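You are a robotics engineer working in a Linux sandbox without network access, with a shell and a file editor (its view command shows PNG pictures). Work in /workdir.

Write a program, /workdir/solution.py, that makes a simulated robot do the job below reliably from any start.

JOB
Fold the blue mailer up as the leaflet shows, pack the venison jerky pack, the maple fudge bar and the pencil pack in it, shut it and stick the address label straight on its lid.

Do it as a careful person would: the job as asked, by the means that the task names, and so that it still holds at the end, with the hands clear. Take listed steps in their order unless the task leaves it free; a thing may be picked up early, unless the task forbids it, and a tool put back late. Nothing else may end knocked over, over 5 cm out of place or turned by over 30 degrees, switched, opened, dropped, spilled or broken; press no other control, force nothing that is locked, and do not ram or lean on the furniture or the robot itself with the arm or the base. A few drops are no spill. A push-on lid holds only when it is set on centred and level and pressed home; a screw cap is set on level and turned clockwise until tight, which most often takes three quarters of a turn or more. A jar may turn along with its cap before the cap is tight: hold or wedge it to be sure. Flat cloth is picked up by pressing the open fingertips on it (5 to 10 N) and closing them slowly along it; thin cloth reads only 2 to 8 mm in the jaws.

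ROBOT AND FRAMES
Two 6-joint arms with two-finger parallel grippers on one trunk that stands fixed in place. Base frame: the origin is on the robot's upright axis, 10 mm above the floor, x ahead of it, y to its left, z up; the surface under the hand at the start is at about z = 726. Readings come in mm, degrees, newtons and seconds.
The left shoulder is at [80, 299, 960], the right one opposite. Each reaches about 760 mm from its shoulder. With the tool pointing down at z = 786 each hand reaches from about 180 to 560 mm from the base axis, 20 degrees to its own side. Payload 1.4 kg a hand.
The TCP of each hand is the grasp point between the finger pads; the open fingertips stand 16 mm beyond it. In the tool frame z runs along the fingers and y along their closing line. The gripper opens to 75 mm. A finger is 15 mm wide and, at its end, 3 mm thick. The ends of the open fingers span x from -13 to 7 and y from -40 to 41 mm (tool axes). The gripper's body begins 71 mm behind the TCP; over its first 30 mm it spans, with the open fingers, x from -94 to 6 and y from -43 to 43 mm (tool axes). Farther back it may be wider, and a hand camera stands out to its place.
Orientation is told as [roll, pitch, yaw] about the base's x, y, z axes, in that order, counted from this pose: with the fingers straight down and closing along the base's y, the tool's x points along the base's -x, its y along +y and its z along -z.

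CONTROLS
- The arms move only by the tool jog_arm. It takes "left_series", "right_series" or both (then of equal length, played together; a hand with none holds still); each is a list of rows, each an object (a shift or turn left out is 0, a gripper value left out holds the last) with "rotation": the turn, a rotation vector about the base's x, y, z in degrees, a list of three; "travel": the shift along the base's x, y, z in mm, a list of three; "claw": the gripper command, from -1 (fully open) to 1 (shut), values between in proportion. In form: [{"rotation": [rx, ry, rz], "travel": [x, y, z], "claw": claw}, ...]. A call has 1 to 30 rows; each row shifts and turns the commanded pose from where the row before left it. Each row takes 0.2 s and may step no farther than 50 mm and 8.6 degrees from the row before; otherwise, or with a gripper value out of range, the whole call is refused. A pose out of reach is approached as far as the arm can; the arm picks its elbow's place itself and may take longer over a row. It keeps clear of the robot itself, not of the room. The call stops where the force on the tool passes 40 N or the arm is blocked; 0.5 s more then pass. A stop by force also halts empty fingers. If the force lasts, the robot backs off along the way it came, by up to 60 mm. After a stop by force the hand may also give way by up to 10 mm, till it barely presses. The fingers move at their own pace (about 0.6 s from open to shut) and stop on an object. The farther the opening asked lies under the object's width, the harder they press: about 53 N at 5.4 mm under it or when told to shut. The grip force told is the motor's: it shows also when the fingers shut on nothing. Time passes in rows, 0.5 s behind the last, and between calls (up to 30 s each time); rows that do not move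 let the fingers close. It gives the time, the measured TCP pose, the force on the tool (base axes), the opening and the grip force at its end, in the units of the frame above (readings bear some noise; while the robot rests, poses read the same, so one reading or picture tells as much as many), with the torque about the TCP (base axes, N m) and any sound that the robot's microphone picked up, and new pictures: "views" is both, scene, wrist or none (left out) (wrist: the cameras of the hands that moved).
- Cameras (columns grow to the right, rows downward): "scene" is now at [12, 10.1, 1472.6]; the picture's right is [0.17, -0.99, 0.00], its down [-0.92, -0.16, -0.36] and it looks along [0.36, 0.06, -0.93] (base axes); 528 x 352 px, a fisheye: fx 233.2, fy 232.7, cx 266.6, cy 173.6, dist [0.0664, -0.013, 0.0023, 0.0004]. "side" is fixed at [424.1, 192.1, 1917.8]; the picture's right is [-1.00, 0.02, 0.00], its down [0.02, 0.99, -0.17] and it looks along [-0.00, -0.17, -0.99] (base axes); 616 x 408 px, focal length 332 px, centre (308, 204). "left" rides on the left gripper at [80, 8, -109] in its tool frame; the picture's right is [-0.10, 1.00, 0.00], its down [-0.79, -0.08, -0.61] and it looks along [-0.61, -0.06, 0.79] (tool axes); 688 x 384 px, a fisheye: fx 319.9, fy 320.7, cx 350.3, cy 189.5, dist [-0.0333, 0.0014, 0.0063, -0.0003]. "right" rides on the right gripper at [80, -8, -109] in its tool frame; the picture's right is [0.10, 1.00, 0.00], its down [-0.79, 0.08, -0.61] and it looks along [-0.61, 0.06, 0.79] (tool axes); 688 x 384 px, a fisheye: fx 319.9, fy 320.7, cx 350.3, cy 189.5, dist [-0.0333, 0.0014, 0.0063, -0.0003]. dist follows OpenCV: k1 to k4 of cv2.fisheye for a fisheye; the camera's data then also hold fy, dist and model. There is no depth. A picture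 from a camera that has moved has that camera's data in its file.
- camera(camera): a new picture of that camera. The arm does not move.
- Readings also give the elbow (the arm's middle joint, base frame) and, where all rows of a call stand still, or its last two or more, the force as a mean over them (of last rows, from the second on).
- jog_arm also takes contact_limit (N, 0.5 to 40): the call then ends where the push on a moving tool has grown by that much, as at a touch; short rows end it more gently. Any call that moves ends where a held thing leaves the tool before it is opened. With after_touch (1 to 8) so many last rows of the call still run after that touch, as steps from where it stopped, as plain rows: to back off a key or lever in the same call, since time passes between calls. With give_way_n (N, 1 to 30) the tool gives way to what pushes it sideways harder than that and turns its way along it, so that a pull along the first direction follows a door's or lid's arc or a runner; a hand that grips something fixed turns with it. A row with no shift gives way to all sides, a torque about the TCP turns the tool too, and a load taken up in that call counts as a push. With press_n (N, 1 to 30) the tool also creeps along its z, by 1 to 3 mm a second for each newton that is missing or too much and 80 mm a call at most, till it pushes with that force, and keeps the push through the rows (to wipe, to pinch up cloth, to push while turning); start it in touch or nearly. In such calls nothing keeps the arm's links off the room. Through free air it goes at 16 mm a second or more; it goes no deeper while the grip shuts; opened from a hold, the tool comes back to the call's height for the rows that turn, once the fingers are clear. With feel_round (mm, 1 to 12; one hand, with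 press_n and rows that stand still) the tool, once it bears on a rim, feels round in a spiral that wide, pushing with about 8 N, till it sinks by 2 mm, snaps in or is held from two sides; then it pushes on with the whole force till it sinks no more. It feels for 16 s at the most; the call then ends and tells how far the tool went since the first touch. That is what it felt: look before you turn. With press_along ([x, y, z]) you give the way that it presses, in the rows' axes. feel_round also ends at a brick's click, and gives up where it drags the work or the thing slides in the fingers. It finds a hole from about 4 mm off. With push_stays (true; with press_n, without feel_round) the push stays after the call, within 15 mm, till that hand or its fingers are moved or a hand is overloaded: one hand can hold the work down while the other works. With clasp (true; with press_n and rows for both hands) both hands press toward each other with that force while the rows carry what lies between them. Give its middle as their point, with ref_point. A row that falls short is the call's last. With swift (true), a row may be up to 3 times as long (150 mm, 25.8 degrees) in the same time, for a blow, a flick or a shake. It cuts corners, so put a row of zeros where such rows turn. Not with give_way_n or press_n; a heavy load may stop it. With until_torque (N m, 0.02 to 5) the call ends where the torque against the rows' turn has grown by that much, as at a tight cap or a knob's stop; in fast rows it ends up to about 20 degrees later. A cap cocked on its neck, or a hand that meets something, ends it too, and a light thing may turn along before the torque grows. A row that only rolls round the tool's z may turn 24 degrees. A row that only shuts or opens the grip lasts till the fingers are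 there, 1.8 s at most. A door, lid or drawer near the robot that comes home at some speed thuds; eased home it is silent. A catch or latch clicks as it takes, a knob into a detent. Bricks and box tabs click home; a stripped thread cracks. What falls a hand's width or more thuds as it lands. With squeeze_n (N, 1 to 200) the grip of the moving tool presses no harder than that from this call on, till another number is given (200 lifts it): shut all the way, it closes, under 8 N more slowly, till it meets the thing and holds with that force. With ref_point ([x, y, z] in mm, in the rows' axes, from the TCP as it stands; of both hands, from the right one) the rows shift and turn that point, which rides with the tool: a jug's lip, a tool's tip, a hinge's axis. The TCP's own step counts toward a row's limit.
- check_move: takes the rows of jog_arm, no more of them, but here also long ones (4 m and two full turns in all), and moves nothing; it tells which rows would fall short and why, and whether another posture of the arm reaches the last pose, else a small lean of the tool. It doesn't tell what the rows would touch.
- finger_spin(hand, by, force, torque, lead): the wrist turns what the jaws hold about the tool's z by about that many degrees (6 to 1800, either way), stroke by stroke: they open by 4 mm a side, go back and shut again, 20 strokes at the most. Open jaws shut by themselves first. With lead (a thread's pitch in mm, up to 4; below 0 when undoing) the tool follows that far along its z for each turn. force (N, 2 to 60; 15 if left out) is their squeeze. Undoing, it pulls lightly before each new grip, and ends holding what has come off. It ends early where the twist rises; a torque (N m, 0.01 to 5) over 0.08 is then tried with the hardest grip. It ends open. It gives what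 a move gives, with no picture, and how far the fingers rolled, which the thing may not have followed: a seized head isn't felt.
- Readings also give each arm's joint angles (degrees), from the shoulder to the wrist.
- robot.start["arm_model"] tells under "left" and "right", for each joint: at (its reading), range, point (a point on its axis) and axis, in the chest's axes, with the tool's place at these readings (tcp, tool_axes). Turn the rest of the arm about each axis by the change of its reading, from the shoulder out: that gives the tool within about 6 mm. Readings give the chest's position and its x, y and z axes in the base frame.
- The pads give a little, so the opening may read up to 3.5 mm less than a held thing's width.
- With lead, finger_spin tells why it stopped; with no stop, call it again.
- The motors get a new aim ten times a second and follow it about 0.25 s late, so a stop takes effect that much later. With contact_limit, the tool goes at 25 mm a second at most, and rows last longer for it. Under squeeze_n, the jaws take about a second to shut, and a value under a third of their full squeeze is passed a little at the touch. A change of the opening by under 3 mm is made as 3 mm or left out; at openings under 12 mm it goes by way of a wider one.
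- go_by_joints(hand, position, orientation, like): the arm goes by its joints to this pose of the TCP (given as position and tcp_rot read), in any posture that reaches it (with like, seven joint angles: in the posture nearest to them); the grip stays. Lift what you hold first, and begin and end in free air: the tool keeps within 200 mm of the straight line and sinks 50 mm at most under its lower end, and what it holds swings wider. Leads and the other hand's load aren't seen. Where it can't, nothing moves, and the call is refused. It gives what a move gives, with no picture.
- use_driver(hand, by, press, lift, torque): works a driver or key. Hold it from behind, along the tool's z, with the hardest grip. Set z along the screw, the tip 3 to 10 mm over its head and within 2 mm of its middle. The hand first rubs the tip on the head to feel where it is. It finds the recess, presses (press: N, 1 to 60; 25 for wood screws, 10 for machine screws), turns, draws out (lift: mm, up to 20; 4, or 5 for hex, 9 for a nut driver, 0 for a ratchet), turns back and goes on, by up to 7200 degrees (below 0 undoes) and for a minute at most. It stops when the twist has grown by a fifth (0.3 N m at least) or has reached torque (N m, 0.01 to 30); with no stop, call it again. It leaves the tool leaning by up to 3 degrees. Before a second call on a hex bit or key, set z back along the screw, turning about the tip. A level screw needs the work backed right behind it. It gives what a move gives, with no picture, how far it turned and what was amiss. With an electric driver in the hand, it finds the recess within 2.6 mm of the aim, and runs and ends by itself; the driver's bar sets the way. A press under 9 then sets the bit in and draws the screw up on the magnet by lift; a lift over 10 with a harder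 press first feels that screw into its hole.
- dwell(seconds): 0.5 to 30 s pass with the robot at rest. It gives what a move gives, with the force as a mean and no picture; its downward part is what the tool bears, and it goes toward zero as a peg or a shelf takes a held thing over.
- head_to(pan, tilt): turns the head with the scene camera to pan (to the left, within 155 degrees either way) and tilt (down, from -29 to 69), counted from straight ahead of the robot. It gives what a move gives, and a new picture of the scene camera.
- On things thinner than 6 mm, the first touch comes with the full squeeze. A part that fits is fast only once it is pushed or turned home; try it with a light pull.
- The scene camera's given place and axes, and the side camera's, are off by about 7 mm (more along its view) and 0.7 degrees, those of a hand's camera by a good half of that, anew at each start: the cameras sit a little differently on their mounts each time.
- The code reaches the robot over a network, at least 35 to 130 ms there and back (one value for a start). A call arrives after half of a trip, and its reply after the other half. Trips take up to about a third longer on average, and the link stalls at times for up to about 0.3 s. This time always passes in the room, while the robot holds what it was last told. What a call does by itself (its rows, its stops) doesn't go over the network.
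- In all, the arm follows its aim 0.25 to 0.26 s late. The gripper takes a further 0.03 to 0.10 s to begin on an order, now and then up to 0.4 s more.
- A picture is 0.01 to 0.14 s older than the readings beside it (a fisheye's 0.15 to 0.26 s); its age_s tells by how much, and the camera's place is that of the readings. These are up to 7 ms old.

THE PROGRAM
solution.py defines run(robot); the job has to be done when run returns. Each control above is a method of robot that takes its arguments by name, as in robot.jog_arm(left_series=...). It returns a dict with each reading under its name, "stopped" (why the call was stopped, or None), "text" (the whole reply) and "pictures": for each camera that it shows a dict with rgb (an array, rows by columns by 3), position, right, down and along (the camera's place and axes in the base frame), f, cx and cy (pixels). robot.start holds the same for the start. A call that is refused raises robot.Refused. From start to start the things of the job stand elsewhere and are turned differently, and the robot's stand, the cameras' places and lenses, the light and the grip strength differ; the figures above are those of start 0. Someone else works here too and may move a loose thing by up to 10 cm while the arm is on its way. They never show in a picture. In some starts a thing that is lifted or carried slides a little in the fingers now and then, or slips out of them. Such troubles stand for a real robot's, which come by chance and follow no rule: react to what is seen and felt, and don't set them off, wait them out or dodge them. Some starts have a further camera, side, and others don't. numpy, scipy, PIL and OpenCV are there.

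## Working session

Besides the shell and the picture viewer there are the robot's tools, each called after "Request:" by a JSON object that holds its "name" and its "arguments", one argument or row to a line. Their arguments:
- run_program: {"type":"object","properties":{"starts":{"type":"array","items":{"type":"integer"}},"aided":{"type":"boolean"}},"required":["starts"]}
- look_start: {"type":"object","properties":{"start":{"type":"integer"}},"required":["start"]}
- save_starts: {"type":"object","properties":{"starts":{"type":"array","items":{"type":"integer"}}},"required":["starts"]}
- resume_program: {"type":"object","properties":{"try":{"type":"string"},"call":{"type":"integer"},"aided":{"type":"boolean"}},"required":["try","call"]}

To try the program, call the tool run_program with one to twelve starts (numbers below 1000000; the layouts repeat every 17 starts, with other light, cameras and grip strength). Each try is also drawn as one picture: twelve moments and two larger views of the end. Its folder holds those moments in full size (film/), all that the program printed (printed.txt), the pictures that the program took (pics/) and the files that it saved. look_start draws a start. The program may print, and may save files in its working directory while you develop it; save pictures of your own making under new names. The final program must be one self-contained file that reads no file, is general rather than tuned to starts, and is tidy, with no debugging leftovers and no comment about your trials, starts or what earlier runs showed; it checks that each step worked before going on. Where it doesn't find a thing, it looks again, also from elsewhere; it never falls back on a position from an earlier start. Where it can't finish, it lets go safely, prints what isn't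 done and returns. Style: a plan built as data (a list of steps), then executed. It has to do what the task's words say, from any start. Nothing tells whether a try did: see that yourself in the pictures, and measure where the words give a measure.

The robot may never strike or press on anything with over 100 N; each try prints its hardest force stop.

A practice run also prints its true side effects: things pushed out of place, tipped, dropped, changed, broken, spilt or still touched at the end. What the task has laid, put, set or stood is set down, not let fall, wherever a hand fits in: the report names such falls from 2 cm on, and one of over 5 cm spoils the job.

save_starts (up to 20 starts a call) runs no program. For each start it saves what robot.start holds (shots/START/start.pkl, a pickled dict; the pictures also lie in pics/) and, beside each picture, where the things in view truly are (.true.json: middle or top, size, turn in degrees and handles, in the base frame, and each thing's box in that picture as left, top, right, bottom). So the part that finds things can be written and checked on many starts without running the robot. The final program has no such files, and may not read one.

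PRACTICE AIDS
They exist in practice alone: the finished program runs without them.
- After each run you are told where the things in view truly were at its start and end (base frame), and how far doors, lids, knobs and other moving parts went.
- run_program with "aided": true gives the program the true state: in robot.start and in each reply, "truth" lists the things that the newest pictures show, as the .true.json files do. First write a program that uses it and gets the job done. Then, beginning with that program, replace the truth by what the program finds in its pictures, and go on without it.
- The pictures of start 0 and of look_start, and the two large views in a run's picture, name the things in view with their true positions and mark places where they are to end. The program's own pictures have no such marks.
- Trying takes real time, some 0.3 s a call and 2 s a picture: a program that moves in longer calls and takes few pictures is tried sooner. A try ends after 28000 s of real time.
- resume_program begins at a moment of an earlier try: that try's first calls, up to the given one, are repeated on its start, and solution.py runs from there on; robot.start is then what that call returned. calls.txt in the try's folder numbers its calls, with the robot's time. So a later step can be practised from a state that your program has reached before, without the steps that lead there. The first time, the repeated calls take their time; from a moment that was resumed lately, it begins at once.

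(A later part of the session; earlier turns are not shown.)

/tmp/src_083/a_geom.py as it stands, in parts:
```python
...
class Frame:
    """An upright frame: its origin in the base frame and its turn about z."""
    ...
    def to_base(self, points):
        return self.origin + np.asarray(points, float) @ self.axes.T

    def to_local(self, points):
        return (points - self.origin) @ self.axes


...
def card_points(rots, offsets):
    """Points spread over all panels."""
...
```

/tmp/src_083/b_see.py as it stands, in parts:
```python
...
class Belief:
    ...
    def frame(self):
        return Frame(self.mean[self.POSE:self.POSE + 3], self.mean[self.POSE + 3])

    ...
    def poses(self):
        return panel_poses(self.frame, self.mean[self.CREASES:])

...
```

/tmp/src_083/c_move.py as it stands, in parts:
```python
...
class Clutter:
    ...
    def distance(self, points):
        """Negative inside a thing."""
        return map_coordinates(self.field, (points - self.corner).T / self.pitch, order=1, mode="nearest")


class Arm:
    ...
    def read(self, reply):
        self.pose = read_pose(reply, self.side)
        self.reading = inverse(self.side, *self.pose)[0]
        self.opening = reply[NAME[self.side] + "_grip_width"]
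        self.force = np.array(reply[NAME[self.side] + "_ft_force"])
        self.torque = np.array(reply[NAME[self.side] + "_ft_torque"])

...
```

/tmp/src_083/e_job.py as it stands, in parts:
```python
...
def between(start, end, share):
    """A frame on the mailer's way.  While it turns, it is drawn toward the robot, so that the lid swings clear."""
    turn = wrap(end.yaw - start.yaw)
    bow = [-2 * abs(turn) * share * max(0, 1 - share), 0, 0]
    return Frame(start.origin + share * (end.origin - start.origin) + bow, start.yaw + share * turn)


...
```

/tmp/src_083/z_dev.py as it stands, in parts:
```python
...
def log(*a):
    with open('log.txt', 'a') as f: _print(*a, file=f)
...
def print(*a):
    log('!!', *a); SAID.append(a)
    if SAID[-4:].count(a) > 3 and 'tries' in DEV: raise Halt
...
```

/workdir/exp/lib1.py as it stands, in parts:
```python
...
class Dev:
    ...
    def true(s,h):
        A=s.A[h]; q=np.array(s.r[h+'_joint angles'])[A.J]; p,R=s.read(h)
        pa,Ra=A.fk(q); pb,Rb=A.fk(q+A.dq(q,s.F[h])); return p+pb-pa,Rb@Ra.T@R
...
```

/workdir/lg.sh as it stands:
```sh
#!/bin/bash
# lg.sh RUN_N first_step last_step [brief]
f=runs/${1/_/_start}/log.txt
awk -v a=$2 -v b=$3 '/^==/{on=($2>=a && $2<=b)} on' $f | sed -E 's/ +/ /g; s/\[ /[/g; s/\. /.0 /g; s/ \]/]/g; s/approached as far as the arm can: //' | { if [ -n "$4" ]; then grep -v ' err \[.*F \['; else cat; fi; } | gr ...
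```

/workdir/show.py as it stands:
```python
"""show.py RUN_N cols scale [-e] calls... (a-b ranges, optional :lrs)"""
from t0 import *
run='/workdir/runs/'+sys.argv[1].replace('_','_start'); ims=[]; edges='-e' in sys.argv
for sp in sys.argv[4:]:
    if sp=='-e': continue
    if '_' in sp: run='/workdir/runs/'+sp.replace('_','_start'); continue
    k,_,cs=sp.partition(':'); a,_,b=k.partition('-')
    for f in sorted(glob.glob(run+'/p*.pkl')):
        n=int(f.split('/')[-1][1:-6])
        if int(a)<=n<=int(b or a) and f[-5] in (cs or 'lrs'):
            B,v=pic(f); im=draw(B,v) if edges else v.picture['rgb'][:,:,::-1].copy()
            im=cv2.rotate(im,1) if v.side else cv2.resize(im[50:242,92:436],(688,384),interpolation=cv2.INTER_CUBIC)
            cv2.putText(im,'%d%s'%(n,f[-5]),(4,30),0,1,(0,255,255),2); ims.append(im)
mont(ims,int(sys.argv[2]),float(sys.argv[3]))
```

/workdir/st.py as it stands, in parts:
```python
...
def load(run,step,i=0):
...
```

```bash
cd /workdir && cat src/d_things.py; grep -n "def body_gaps" -B12 -A14 src/a_geom.py; grep -n "def card_points" -A16 src/a_geom.py; grep -n "def leeway" -A12 src/b_see.py
```

```text
# ---------------------------------------------------------------- the other things

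Thing = namedtuple("Thing", "name size hues saturation", defaults=(None, None))
PACKS = [Thing("venison jerky pack", (118, 46, 16), (4, 29), 0.33),
         Thing("maple fudge bar", (100, 42, 16), (36, 66), 0.45),
         Thing("pencil pack", (95, 46, 16), (90, 170), 0.2)]
LABEL = Thing("address label", (62, 85))
TRAY_FLOOR, TRAY_HEIGHT = 4, 20
LABEL_LEVEL, FEEDER_HEIGHT = 74, 82
FEEDER = [-58, -48], [75, 110]  # corners of the feeder in the frame of its label


def hsv(rgb):
    return cv2.split(cv2.cvtColor(rgb / 255, cv2.COLOR_RGB2HSV))


def patches(mask):
    """The mask's connected parts, the largest first."""
    count, numbers = cv2.connectedComponents(np.uint8(mask))
    return sorted((numbers == number for number in range(1, count)), key=np.sum, reverse=True)


def filled(mask):
    return cv2.fillConvexPoly(np.uint8(mask), cv2.convexHull(cv2.findNonZero(np.uint8(mask))), 1) > 0


def region(frame, low, high):
    """The part of the map that a rectangle in this frame covers."""
    local = frame.to_local(MAP)[..., :2]
    return ((local > low) & (local < high)).all(-1)


def table_layout(view, belief):
    """The outline of the table's top, and all that is on it but the mailer."""
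    rgb, shown = view.from_above(view.rgb, belief.table)
    card = grown(view.from_above(np.uint8(view.outline_mask(*belief.poses())), belief.table)[0], 3)
    shown &= ~card
    hue, saturation, value = hsv(rgb)
    beside = grown(card, 10) & shown
    value, saturation = value / np.median(value[beside]), saturation / np.median(saturation[beside])
    wood = shown & (abs(hue - np.median(hue[beside])) < 20) & (abs(saturation - 1.1) < 0.55) & (value > 0.72)
    white = shown & (saturation < 1) & (value > 0.9)
    top = filled(patches(grown(grown(wood | white | card, -6), 6))[0] & ~card)
    things = grown(grown(shown & ~wood & top, -1), 1)
    grey = (value < 0.8) & (np.ptp(rgb, axis=-1) < 0.3 * rgb.max(-1) + 5)
    feeder = filled(patches(grown(grown(things & grey & (MAP[..., 0] < 650), -2), 2))[0])
    label = find_label(view, belief.table + LABEL_LEVEL, grown(feeder, 15))
    if label:
        feeder |= region(label, *FEEDER)
    things &= ~grown(feeder, 4)
    printed = grown(things & (rgb.min(-1) < 0.8 * np.median(rgb.min(-1)[beside])) & grown(top, -5), -1)
    heights = FEEDER_HEIGHT * feeder
    for patch in patches(things & grown(printed, 24)):  # white that is far from any print is glare
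        if (patch & printed).sum() > 120:
            upright = patch[-10:].any()  # what stands up hides the table behind it
            heights = np.maximum(heights, 260 * filled(patch) if upright else TRAY_HEIGHT * filled(patch & grown(printed, 12)))
    return cv2.convexHull(np.float32(MAP[top][:, :2])), Clutter(heights, belief.table)


def within(outline, point):
    """How far a point lies inside an outline."""
    return cv2.pointPolygonTest(outline, (float(point[0]), float(point[1])), True)


def pack_colour(view, pack, share=1.0):
    """Where the picture has the pack's hue and at least this share of its least saturation."""
    hue, saturation, value = hsv(view.rgb)
    mask = (hue > pack.hues[0]) & (hue < pack.hues[1]) & (saturation > share * pack.saturation) & (value > 0.12)
    return np.uint8(grown(grown(grown(mask & view.clear, 2), -3), 1))


def pack_outlines(view, pack):
    """Outlines of distinct, mostly unhidden patches of the pack's colour, each with its saturation."""
    in_the_open = grown(np.pad(view.clear, 1), -2)[1:-1, 1:-1]
    for share in (1.2, 1, 0.8, 0.62):  # bright light pales the colours
        for contour in cv2.findContours(pack_colour(view, pack, share), cv2.RETR_EXTERNAL, cv2.CHAIN_APPROX_NONE)[0]:
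            pixels = contour[:, 0]
            inside = cv2.fillPoly(np.zeros(in_the_open.shape, np.uint8), [pixels], 1) > 0
            saturation = np.percentile(hsv(view.rgb[None, inside])[1], 70)
            if saturation > 1.25 * share * pack.saturation and in_the_open[pixels[:, 1], pixels[:, 0]].mean() > 0.6:
                yield pixels, saturation


def find_pack(view, pack, foot, table):
    """The frame of a pack that lies flat on this level, or None."""
    length, width, height = pack.size
    corners = lattice([-length / 2, -width / 2, 0], [length / 2, width / 2, height], 25)
    ways = np.array([rot_z(angle)[:2, 0] for angle in range(0, 360, 10)]).T
    found = []
    for pixels, saturation in pack_outlines(view, pack):
        outline = np.float32(view.on_level(pixels, foot + height / 2)[:, :2])
        (x, y), (a, b), yaw = cv2.minAreaRect(outline)
        if not (0.7 < max(a, b) / length < 1.4 and 0.45 < cv2.contourArea(outline) / (length * width) < 2.2):
            continue
        scale = np.sqrt(cv2.contourArea(pixels) / cv2.contourArea(outline))
        extents = (pixels @ ways).max(0) + 0.5

        def misses(pose):
            return ((view.project(Frame([*pose[:2], foot], pose[2]).to_base(corners)) @ ways).max(0) - extents) / scale

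        fit = least_squares(misses, [x, y, yaw + 90 * (b > a)], loss="soft_l1", f_scale=2)
        steep = unit(view.eye - [x, y, foot])[2] > 0.6
        if steep and np.mean(abs(fit.fun)) < 3 + 1.5 / scale and within(table, fit.x) > 15:
            found.append((np.mean(abs(fit.fun)) - 15 * saturation, *fit.x))
    if not found:
        return None
    _, x, y, yaw = min(found)
    return Frame([x, y, foot], yaw)


def label_guesses(image, shown, where, count=4):
    """Poses (x, y, yaw) at which a view from above has a light patch of the label's size in a darker border."""
    (width, length), reach, yaws, scores = LABEL.size, 20, range(-170, -9, 8), []
    darkest, brightest = image * shown, np.maximum(image, np.float32(~shown))
    around = MAP[:2 * reach + 1, :2 * reach + 1] - MAP[reach, reach]
    for yaw in yaws:
        u, v, _ = np.moveaxis(around @ rot_z(yaw), -1, 0)
        beyond = np.maximum(abs(u) - width / 2, abs(v) - length / 2)
        border = (beyond > 1) & (beyond < 16) & (v > -8)
        inside = cv2.filter2D(darkest, -1, (beyond < 0) / np.sum(beyond < 0))
        outside = [cv2.filter2D(brightest, -1, border * part / np.sum(border * part)) for part in (u < -30, u > 30, v > 40)]
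        scores.append(inside - np.max(outside, axis=0))
    best, turn = np.max(scores, axis=0), np.argmax(scores, axis=0)
    for _ in range(count):
        cell = cv2.minMaxLoc(best, np.uint8(shown & where))[3][::-1]
        yield np.array([*MAP[cell][:2], yaws[turn[cell]]])
        where = where & (norm(MAP - MAP[cell]) > 30)


def find_label(view, level, where):
    """The frame of the label, whose far part lies on something dark at this level, or None."""
    width, length = LABEL.size
    light = view.rgb[..., 0] / np.percentile(view.rgb[..., 0][view.clear], 95)
    rim = np.array([(s * width / 2, v, 0, s, 0, 0) for s in SIDES for v in np.arange(-6, 40, 3)]
                   + [(u, length / 2, 0, 0, 1, 0) for u in np.arange(-27, 28, 3)])

    def steps(pose, blur):
        frame = Frame([*pose[:2], level], pose[2])
        offsets = np.linspace(-blur, blur, 8)
        pixels = view.project(frame.to_base(rim[:, None, :3] + offsets[:, None] * rim[:, None, 3:]))
        return view.sample(light, pixels) @ -np.sign(offsets) / 4

    found = []
    for pose in label_guesses(*view.from_above(np.float32(light), level), where):
        for blur in (8, 3):
            pose = climb(lambda trial: steps(trial, blur).mean(), pose, [3, 3, 4], 0.1)
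        found.append((np.percentile(steps(pose, 7), 25), *pose))
    contrast, x, y, yaw = max(found)
    return Frame([x, y, level], yaw) if contrast > 0.13 else None
198-
199-
200-def arm_balls(posture, hand):
201-    p = posture.points
202-    links = np.vstack([np.linspace(p[j], p[j + 1], 7) for j in (1, 2, 3)])[2:]
203-    return np.vstack([placed(hand, posture.tcp, posture.rot), np.c_[links, np.full(len(links), 52)], [*posture.motor, 35]])
204-
205-
206-def gap(balls, others):
207-    return (cdist(balls[:, :3], others[:, :3]) - others[:, 3] - balls[:, 3:]).min()
208-
209-
210:def body_gaps(balls):
211-    """How far each ball stays from the robot's body."""
212-    centres = np.c_[balls[:, 0], abs(balls[:, 1]), balls[:, 2]]
213-    beyond = np.array([np.maximum(low - centres, centres - high) for low, high in (PLATE, PEDESTAL)])
214-    return (norm(np.maximum(beyond, 0)) + np.minimum(beyond.max(-1), 0)).min(0) - balls[:, 3]
215-
216-
217-def hold_rot(turn=0.0, front=0.0, right=0.0):
218-    """Tool axes in a work frame: the camera looks from the front at no turn, and
219-    the wrist leans to the front and to the right by the given angles."""
220-    return rot_x(front) @ rot_y(right) @ rot_z(turn + 90) @ TOOL_DOWN
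221-
222-
223-# ---------------------------------------------------------------- the mailer
224-
297:def card_points(rots, offsets):
298-    """Points spread over all panels."""
299-    points = []
300-    for panel, rot, offset in zip(PANELS.values(), rots, offsets):
301-        low, high = panel.outline.min(0), panel.outline.max(0)
302-        points.append(offset + lattice(low, high, 14) @ rot[:, :2].T)
303-    return np.vstack(points)
304-
305-
306-def card_depth(eye, rays, rots, offsets):
307-    """How far each ray goes till it meets a panel; infinite where it meets none."""
308-    depth = np.full(len(rays), np.inf)
309-    for panel, rot, offset in zip(PANELS.values(), rots, offsets):
310-        start, way = (eye - offset) @ rot, rays @ rot
311-        along = -start[2] / (way[:, 2] + 1e-12)
312-        hit = start[:2] + along[:, None] * way[:, :2]
313-        sides = np.roll(panel.outline, -1, axis=0) - panel.outline
232:    def leeway(self, side, joints, hand):
233-        """The mm that a posture leaves to the joints' ends and to the robot's body, in truth and as the robot reads it."""
234-        reading = self.to_reading(side, joints, np.zeros(3))
235-        balls = np.vstack([placed(hand, *forward(side, angles)[:2]) for angles in (joints, reading)])
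236-        return joint_margin(reading), body_gaps(balls).min() - 3
237-
238-    def place(self, view):
239-        """Put the view's camera where it is believed to be; returns its twist per entry."""
240-        own, twists = self.errors(view.side), np.zeros((6, self.CAMERA))
241-        if view.side == HEAD:
242-            eye, axes = given_pose(view.picture)
243-        else:
244-            joints = self.from_reading(view.side, view.reading, view.push)
```

```bash
cd /workdir && ls runs/083_start70/p*_s.pkl | sed 's/.*\///' | tr '\n' ' '; python3 show.py 083_70 3 0.75 194-197:s 210-213:s 240-243:s 282-285:s 083_97 124:s 181:s; sed -n 150,198p src/a_geom.py
```

```text
p004_s.pkl p031_s.pkl p058_s.pkl p062_s.pkl p078_s.pkl p090_s.pkl p109_s.pkl p130_s.pkl p145_s.pkl p166_s.pkl p178_s.pkl p196_s.pkl p211_s.pkl p223_s.pkl p241_s.pkl p261_s.pkl p265_s.pkl p283_s.pkl p295_s.pkl p319_s.pkl p329_s.pkl p342_s.pkl p349_s.pkl p359_s.pkl p372_s.pkl p379_s.pkl p393_s.pkl p400_s.pkl p414_s.pkl p436_s.pkl p453_s.pkl p470_s.pkl p490_s.pkl p520_s.pkl     aside = np.cos(azimuth) * along_y - np.sin(azimuth) * along_x
    pitch = np.arctan2(ahead[2], upward[2])
    out, up = np.hypot(x, y) - 20 + 74 * np.sin(pitch), z + 74 * np.cos(pitch)
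    upper, fore = 264, np.hypot(245, 60)
    bend = np.arccos(np.clip((out ** 2 + up ** 2 - upper ** 2 - fore ** 2) / (2 * upper * fore), -1, 1))
    lift = np.arctan2(out, up) - np.arctan2(fore * np.sin(bend), upper + fore * np.cos(bend))
    elbow = bend + np.arctan2(60, 245)
    q = np.array([side * azimuth, lift, elbow, pitch - lift - elbow + np.pi,
                  np.arccos(-side * np.clip(aside[2], -1, 1)), -side * np.arctan2(aside[0], aside[1])]).T / RAD
    return q, np.minimum(joint_margin(q), upper + fore - 1 - np.hypot(out, up))


def jacobian(posture):
    """Shift and turn of the tool per degree of each joint."""
    return np.vstack([RAD * np.cross(posture.axes, posture.tcp - posture.points).T, posture.axes.T])


def push_torques(posture, point, force):
    return np.cross(posture.axes, point - posture.points) @ force / 1000


def joint_loads(posture, force):
    """Torques on the joints from the arm's weight and from pushing with the fingertips."""
    p = posture.points
    centres = np.vstack([(p[1:4] + p[2:5]) / 2, p[5] + np.outer([35, 85], posture.rot[:, 2])])
    loads = -push_torques(posture, posture.tcp, force)
    for j in range(1, 6):
        lever = LINK_MASS[j - 1:] @ (centres[j - 1:] - p[j])
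        loads[j] += 9.81e-3 * (lever[0] * posture.axes[j, 1] - lever[1] * posture.axes[j, 0])
    return loads


@lru_cache(None)
def hand_balls(opening):
    """Balls (x, y, z, radius) in the tool frame that together cover the hand."""
    balls = [(82, 0, -125, 24), (45, 0, -125, 14), (20, 0, -125, 14), (-44, 0, -135, 44), (-44, 0, -175, 50)]
    for y in SIDES:
        for rise in (5, 18, 32, 47, 62, 77):
            half = np.interp(rise, [0, 16, 41, 86], [1, 2, 5.5, 12.5])
            balls += [(x, y * (opening / 2 + half), 16 - rise, 7 + half / 2)
                      for x in np.linspace(-1, -rise, 1 + rise // 15)]
        balls += [(x, y * reach, -90, 20) for x in (-12, -44, -76) for reach in (15, max(28, opening / 2 + 4))]
        balls += [(x, y * (opening / 2 + 17), -63, 14) for x in (-1, -39, -77)]
    return np.array(balls)


def placed(balls, origin, axes):
    return np.c_[origin + balls[:, :3] @ axes.T, balls[:, 3]]
```

View /workdir/v/a.png

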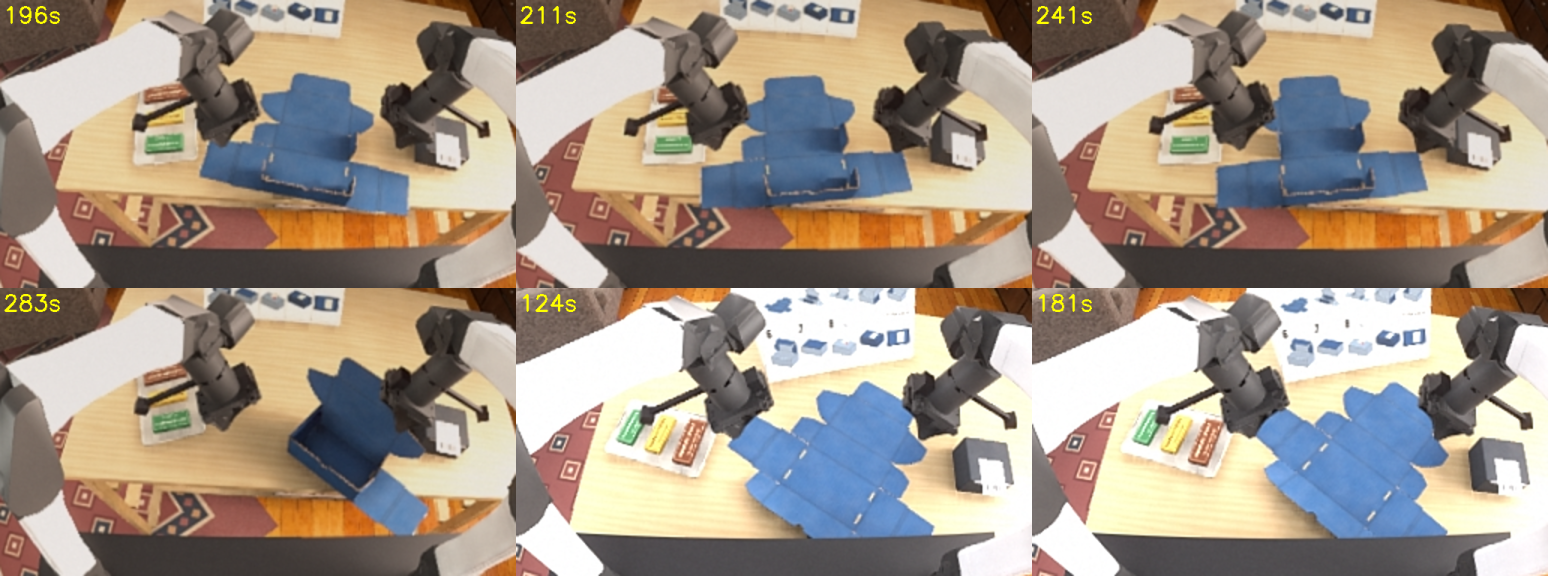

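```bash
cd /workdir && cat > /tmp/p1.py <<'E'
import sys; sys.path.insert(0,'/workdir')
from st import *
import re
def path(run,step,i,start,goal,true=None):
    j=load(run,step,i); B=j.belief; z=B.frame.origin[2]
    card=B.frame.to_local(card_points(*B.poses()))
    a=Frame([*start[:2],z],start[2]); b=Frame([*goal[:2],z],goal[2])
    print(run,step,[int(j.clutter.distance(between(a,b,s).to_base(card)).min()) for s in np.linspace(0,1,11)], true and int(j.clutter.distance(Frame([*true[:2],z],true[2]).to_base(card)).min()))
path('083_70',7,0,(365,-114,-101),(357.6,-58.6,-78),(359,-77,-85))
path('083_70',9,0,(362,-77,-85.3),(376,-176,-125))
E
python3 /tmp/p1.py; for a in "69 3" "81 7"; do set -- $a; ./lg.sh 083_$1 $2 $2 b | head -16; done;  ./lg.sh 083_84 13 15 | head -50
```

```text
083_70 7 [23, 19, 12, 5, 3, 8, 18, 27, 33, 37, 26] 17
083_70 9 [13, 2, 4, 17, 26, 35, 46, 26, 5, -15, -34] None
== 3 fold the right front ear in call 113 t201
 drag to [336.8 -103.0 727.2] -98
 117 peek [380.5 -12.1 727.2 -140.0] err [-1.5 0.9 -1.8 -0.0] fit 0.94
 119 penc[450, 255, 740] y-148 t0 mapl[404, 321, 740] y-146 t0 veni[359, 387, 740] y-144 t0 blue[338, -67, 730] y-121 t0
 120 penc[449, 255, 740] y-148 t0 blue[305, -88, 730] y-116 t0
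 129 trea[404, 321, 733] y-146 t0
 129 inspect 0.94 [304.3 -87.2 727.2 -116.1] err [-0.7 0.8 -1.8 -0.1] fit 0.93
 drag to [341.0 -86.7 727.2] -101
 133 peek [303.6 -86.9 727.2 -116.3] err [-1.4 1.1 -1.8 -0.3] fit 0.80
 135 blue[329, -86, 730] y-107 t0
 144 inspect 0.94 [327.6 -86.4 727.2 -107.3] err [-1.4 -0.4 -1.8 -0.3] fit 0.94
 drag to [341.8 -86.2 727.2] -101
 148 peek [327.8 -85.4 727.2 -107.3] err [-1.2 0.6 -1.8 -0.3] fit 0.77
 150 blue[331, -86, 730] y-107 t0
 159 inspect 0.94 [329.9 -86.4 727.2 -106.4] err [-1.1 -0.4 -1.8 0.6] fit 0.92
 spare 2 lying 32
== 7 lift the left back ear's edge call 182 t346
 drag to [352.9 -60.5 731.1] -79
 186 peek [386.2 -98.0 731.1 -103.1] err [-0.8 -0.0 -0.9 -0.1] fit 0.92
 188 penc[435, 263, 744] y96 t0 mapl[514, 274, 744] y98 t0 veni[593, 285, 744] y100 t0 blue[356, -69, 733] y-83 t0
 197 trea[514, 274, 736] y98 t0
 197 inspect 0.94 [354.6 -70.1 731.1 -82.7] err [-1.4 -1.1 -0.9 0.3] fit 0.90
 spare 18 lying 24
 199 peek [355.0 -69.7 731.1 -82.8] err [-1.0 -0.7 -0.9 0.2] fit 0.95
 201 blue[356, -66, 733] y-83 t0 lbe=5
 202 blue[356, -68, 733] y-83 t0 lbe=38
 203 blue[356, -69, 733] y-83 t0 lbe=17
 209 inspect 0.94 [354.9 -70.1 731.1 -82.7] err [-1.1 -1.1 -0.9 0.3] fit 0.89
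== 13 pack the venison jerky pack call 317 t624
 spare 92 lying 152
 319 spot venis l [-1.6 2.5 -0.0]
 320 t632 l [-2.8 4.7 29.5] err [2.4 4.7 -3.1] F [-1.9 1.9 2.0] g 68.0
 321 spot venis l [-2.7 3.9 -0.0]
 322 t634 l [0.8 2.6 0.5] err [0.8 2.6 -2.5] F [-1.0 2.2 1.7] g 68.0
 323 t637 l [-355.8 144.3 4.3] err [-1.2 -1.9 -2.7] F [-0.1 -0.5 0.2] g 45.6
 324 t638 l [-355.8 144.3 4.3] err [-1.2 -1.9 -2.7] F [0.2 -0.6 1.7] g 45.6
 325 veni[528, 343, 865] y75 t0
 325 t640 l [-23.4 1.9 108.7] err [-4.3 1.9 -2.6] F [0.8 0.1 -2.3] g 45.6
 326 veni[355, 36, 878] y-92 t12
 328 peek [373.6 17.3 743.7 -92.3] err [-1.4 0.3 -2.3 -0.3] rwt 90/95 riw 90/86 fit 0.91
 329 veni[378, 15, 761] y-92 t12 blue[375, 17, 746] y-92 t0
 329 t650 l [0.8 4.2 9.7] err [0.8 -2.8 -0.7] F [-2.2 -3.4 3.5] g 45.6
 330 veni[375, 15, 756] y-92 t0 blue[370, 18, 746] y-92 t0
 330 t652 l [1.0 4.3 10.1] err [1.0 -2.7 -0.3] F [-0.8 -1.4 -0.7] g 55.4
 331 t654 l [-18.0 -16.3 110.9] err [0.7 -1.3 -3.1] F [-1.7 -1.2 -1.5] g 55.4
 337 inspect 0.94 [369.5 18.2 743.7 -92.0] err [-0.5 0.2 -1.3 -0.0] rwt 90/94 riw 90/86 fit 0.96
== 14 pack the maple fudge bar call 337 t660
 spare 91 lying 153
 339 spot maple l [-2.8 3.6 0.0]
 340 t668 l [-2.5 3.6 27.4] err [2.7 3.6 -5.1] F [-1.4 -0.8 2.1] g 63.9
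 341 spot maple l [-3.4 4.4 -0.1]
 342 t670 l [-0.1 2.9 -1.2] err [-0.1 2.9 -4.2] F [-2.1 1.9 3.9] g 63.9
 343 trea[464, 385, 749] y73 t0 penc[386, 409, 757] y71 t0 mapl[456, 388, 757] y73 t0
 343 t672 l [-375.8 69.9 2.7] err [-0.5 -4.6 -4.3] F [-0.3 1.4 5.7] g 40.8
 344 t673 l [-375.8 69.9 2.7] err [-0.5 -4.6 -4.3] F [0.0 2.5 5.2] g 40.8
 345 mapl[449, 371, 862] y73 t0
 345 t675 l [-20.4 4.4 105.1] err [-1.3 4.4 -6.3] F [0.7 0.0 -2.3] g 40.8
 346 mapl[352, 34, 879] y-92 t12
 348 peek [368.9 17.9 743.7 -92.0] err [-1.1 -0.1 -1.3 -0.0] rwt 90/94 riw 90/86 fit 0.92
 349 mapl[372, 16, 776] y-92 t12 blue[370, 17, 746] y-92 t0
 349 t685 l [-0.1 3.5 23.2] err [-0.1 -3.5 -3.2] F [-3.3 -3.7 3.6] g 40.8
 350 mapl[372, 16, 772] y-92 t0
 350 t687 l [0.1 4.0 23.9] err [0.1 -3.0 -2.5] F [0.9 0.4 0.8] g 51.0
 351 t689 l [-16.0 -13.6 112.1] err [-0.1 -1.8 -2.6] F [0.3 0.2 -2.2] g 51.0
 357 inspect 0.94 [369.3 18.3 743.7 -92.0] err [-0.7 1.3 -1.3 0.0] rwt 90/94 riw 90/86 fit 0.96
== 15 pack the pencil pack call 357 t695
 spare 90 lying 153
 359 spot penci l [-3.3 5.0 0.5]
 360 t703 l [-4.9 2.4 27.6] err [0.3 2.4 -4.9] F [-0.8 0.5 1.9] g 67.7
 361 spot penci l [-3.1 4.8 0.3]
 362 t705 l [-0.6 3.3 -0.4] err [-0.6 3.3 -3.4] F [-1.3 1.1 4.2] g 67.7
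 363 trea[468, 384, 749] y73 t0 penc[380, 411, 757] y72 t0
 363 t707 l [-395.6 -6.0 3.4] err [0.3 -5.8 -3.6] F [-0.2 0.2 5.1] g 45.6
 364 t708 l [-395.6 -6.0 3.4] err [0.3 -5.8 -3.6] F [-0.8 -0.0 5.6] g 45.6
 365 penc[375, 393, 867] y72 t0
 365 t710 l [-20.9 3.0 109.5] err [-1.8 3.0 -1.9] F [0.3 -0.1 -3.2] g 45.6
 366 penc[351, 35, 877] y-92 t12
!! settle left 366 [7.0 -0.1 5.5]
```

```bash
cd /workdir && cat > /tmp/p2.py <<'E'
import re,glob
import numpy as np
for f in sorted(glob.glob('runs/08[123]_start*/log.txt')):
    t=open(f).read(); out=[]; pk=[]; st=[]
    for blk in t.split('\n== ')[1:]:
        n=int(blk.split()[0])
        if n in (1,5,7) and 'spare' in blk:
            b=blk.split('spare')[-1]
            F=re.findall(r'F \[\s*\S+\s+\S+\s+([-\d.]+)\s*\]',b); a=re.findall(r'(?:fw|[lr]be)=(\d+)',b)
            out.append('%d:%s>%s'%(n,F[0] if F else '', '/'.join(a[-2:])))
        if n in (13,14,15):
            m=re.findall(r'\] err \[\s*(\S+)\s+(\S+)\s+([-\d.]+)\s*\] F \[\s*\S+\s+\S+\s+([-\d.]+)\s*\] g 6',blk)
            if len(m)>1: pk.append('%s/%s'%(m[1][2],m[1][3]))
    print(f[5:16],' '.join(out),'|',' '.join(pk))
E
python3 /tmp/p2.py
```

```text
081_start37  | 
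082_start55 1:22.2>37/14 5:24.>41/19 7:24.2>38/17 | 1./1. 1.8/2. 0.3/2.
082_start56 1:26.6>37/13 5:20.6>39/18 7:23.9>40/18 | -1.8/1.9 -0.5/1.2 0.6/1.7
082_start57 1:21.6>37/14 5:26.3>41/19 7:26.>40/18 | -2.8/-1. 2.4/2.8 2.2/0.8
082_start58 1:24.1>37/14 5:24.4>40/18 7:26.3>44/21 | -0.3/2.6 -0.3/1.4 -1./1.6
082_start59 1:26.1>37/13 5:25.>5/14 7:24.8>38/17 | -1.1/1. 7.2/28.8 -0.5/1.3 -0.5/1.9
082_start60 1:23.1>5/0 1:22.>5/0 1:23.7>38/14 5:27.9>40/18 7:22.4>39/18 | 0.3/2.4 0.2/0.7 -0.1/0.2
082_start61 1:16.4>36/14 5:25.6>41/19 7:25.4>39/16 | -0.9/2.4 0.4/1.9 -1.8/1.7
082_start62 1:28.3>37/13 5:24.7>5/10 7:25.9>38/17 | -1.7/1.2 -1.2/1.2 -0.6/0.4
082_start63 1:30.4>37/13 5:23.1>5/10 5:24.5>48/22 7:28.2>40/18 | -0.9/0.9 7.8/28.4 -1.3/1.6 -0.7/1.3
082_start67 1:27.2>36/14 5:24.8>6/14 7:25.8>40/18 | 0.1/1. -0.2/1.9 -1.4/0.9
083_start68 1:28.>38/14 5:26.9>40/18 7:26.1>40/18 | -1.6/1.9 -1./0.8 -0.6/1.9
083_start69 1:28.7>37/15 5:26.7>39/14 7:25.3>39/17 | -1.2/2.1 -1.8/1.8 -1.1/1.8
083_start70 1:24.8>38/14 5:23.5>38/17 7:27.2>40/18 | 1.1/1.5 0.4/0.9 -0.1/0.5
083_start71 1:21.6>3 1:19.7>39/17 5:25.>39/18 7:27.1>40/18 | -1./1.5 -2.5/0.3 -2.4/1.7
083_start80 1:29.1>37/13 5:25.7>5/9 7:26.6>39/17 | -3.7/2.1 -1.6/1.6 -1./0.4
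083_start81 1:26.4>37/13 5:26.7>5/14 7:25.3>38/17 | -0.4/1.2 -0.3/1.5 -1.1/1.6
083_start82 1:27.5>37/13 5:26.5>39/18 7:26.5>41/19 | -1.1/1.4 -2.6/2.1 -0.7/1.6
083_start83 1:23.>36/14 5:25.>40/18 7:25.3>39/17 | -1.3/1.3 0.1/1.5 1.3/1.
083_start84 1:27.2>37/15 5:25.6>40/17 7:24.9>4/8 7:26.3>46/22 | -2.5/1.7 -4.2/3.9 -3.4/4.2
083_start97 1:29.4>37/13 5:33.1>5/8 5:27.6> 5:28.9>48/23 7:26.>39/18 | -0.6/1.6 -0./1.5 0.1/1.6
```

```bash
cd /workdir && sed -n 1,112p src/a_geom.py; cat ed.py; cat all.sh
```

```text
"""Fold the blue mailer, pack it, shut it and stick the address label on its lid.

Lengths are in mm, angles in degrees, forces in N.  Work on the mailer is written
in its own frame: u to the right, v toward the lid, z up from the table.
"""
import itertools
import re
from collections import namedtuple
from contextlib import suppress
from functools import lru_cache, partial

import cv2
import numpy as np
from scipy.ndimage import distance_transform_edt, map_coordinates
from scipy.optimize import least_squares, minimize
from scipy.spatial import cKDTree
from scipy.spatial.distance import cdist
from scipy.spatial.transform import Rotation

LEFT, HEAD, RIGHT = -1, 0, 1
SIDES = (LEFT, RIGHT)
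NAME = {LEFT: "left", HEAD: "scene", RIGHT: "right"}
RAD = np.pi / 180


class Trouble(Exception):
    """A step did not have the effect that it should."""


# ---------------------------------------------------------------- geometry

def rot_x(a):
    c, s = np.cos(a * RAD), np.sin(a * RAD)
    return np.array([[1, 0, 0], [0, c, -s], [0, s, c]])


def rot_y(a):
    c, s = np.cos(a * RAD), np.sin(a * RAD)
    return np.array([[c, 0, s], [0, 1, 0], [-s, 0, c]])


def rot_z(a):
    c, s = np.cos(a * RAD), np.sin(a * RAD)
    return np.array([[c, -s, 0], [s, c, 0], [0, 0, 1]])


def from_rotvec(vector):
    return cv2.Rodrigues(np.asarray(vector, float) * RAD)[0]


def to_rotvec(matrix):
    return Rotation.from_matrix(matrix).as_rotvec(degrees=True)


def norm(vectors):
    return np.linalg.norm(vectors, axis=-1)


def unit(vectors):
    return vectors / (norm(vectors)[..., None] + 1e-9)


def wrap(angle, period=360):
    return (angle + period / 2) % period - period / 2


def lattice(low, high, pitch):
    """Points that fill a box, its faces included."""
    return np.array(list(itertools.product(
        *[np.linspace(a, b, int(np.ceil((b - a) / pitch)) + 1) for a, b in zip(low, high)])))


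def climb(merit, start, steps, tolerance):
    """The nearby point at which the merit is highest."""
    simplex = np.vstack([start, start + np.diag(steps)])
    options = {"initial_simplex": simplex, "xatol": tolerance, "fatol": np.inf, "maxfev": 150}
    return minimize(lambda point: -merit(point), start, method="Nelder-Mead", options=options).x


def turns(axes, points):
    """Twists (6 x n) of turning by one degree about each axis through its point."""
    axes = np.atleast_2d(axes)
    return RAD * np.hstack([axes, np.cross(points, axes)]).T


def shifts(axes):
    """Twists (6 x n) of shifting by one mm along each axis."""
    return np.hstack([np.zeros_like(axes), axes]).T


class Frame:
    """An upright frame: its origin in the base frame and its turn about z."""

    def __init__(self, origin, yaw):
        self.origin, self.yaw, self.axes = np.array(origin, float), yaw, rot_z(yaw)

    def to_base(self, points):
        return self.origin + np.asarray(points, float) @ self.axes.T

    def to_local(self, points):
        return (points - self.origin) @ self.axes


# ---------------------------------------------------------------- the arms

TOOL_DOWN = np.diag([-1.0, 1, -1])
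TIP = np.array([0, 0, 16.0])
CORNER = np.array([6, 0, 16.0])  # of the fingertips, on the camera's side
PALM = np.array([6, 0, -68.0])
WRIST = np.array([-44, 0, -166.3])
WRIST_LINK = (-44, 0, -240, 35)  # roughly, as a ball in the tool frame
JOINT_RANGE = np.array([[-148, 173], [-88, 118], [20, 175], [-88, 88], [2, 178], [-118, 118]])
import glob
def sub(k,a,b):
    f=glob.glob(f'/workdir/src/{k}_*.py')[0]; s=open(f).read(); assert s.count(a)==1,(f,a,s.count(a)); open(f,'w').write(s.replace(a,b))
def between(k,a,b,new):
    "replace from the start of a up to (not including) b"
    f=glob.glob(f'/workdir/src/{k}_*.py')[0]; s=open(f).read(); assert s.count(a)==1,(f,a,s.count(a)); i=s.index(a); j=s.index(b,i+1) if b else len(s); open(f,'w').write(s[:i]+new+s[j:])
export OMP_NUM_THREADS=1 OPENBLAS_NUM_THREADS=1
python3 mk.py && (python3 fake.py 0 1 2 3 4 5 6 7 8 > /tmp/a.txt & python3 fake.py 9 10 11 12 13 14 15 16 > /tmp/b.txt; wait; cat /tmp/a.txt /tmp/b.txt | cut -c1-330)
```

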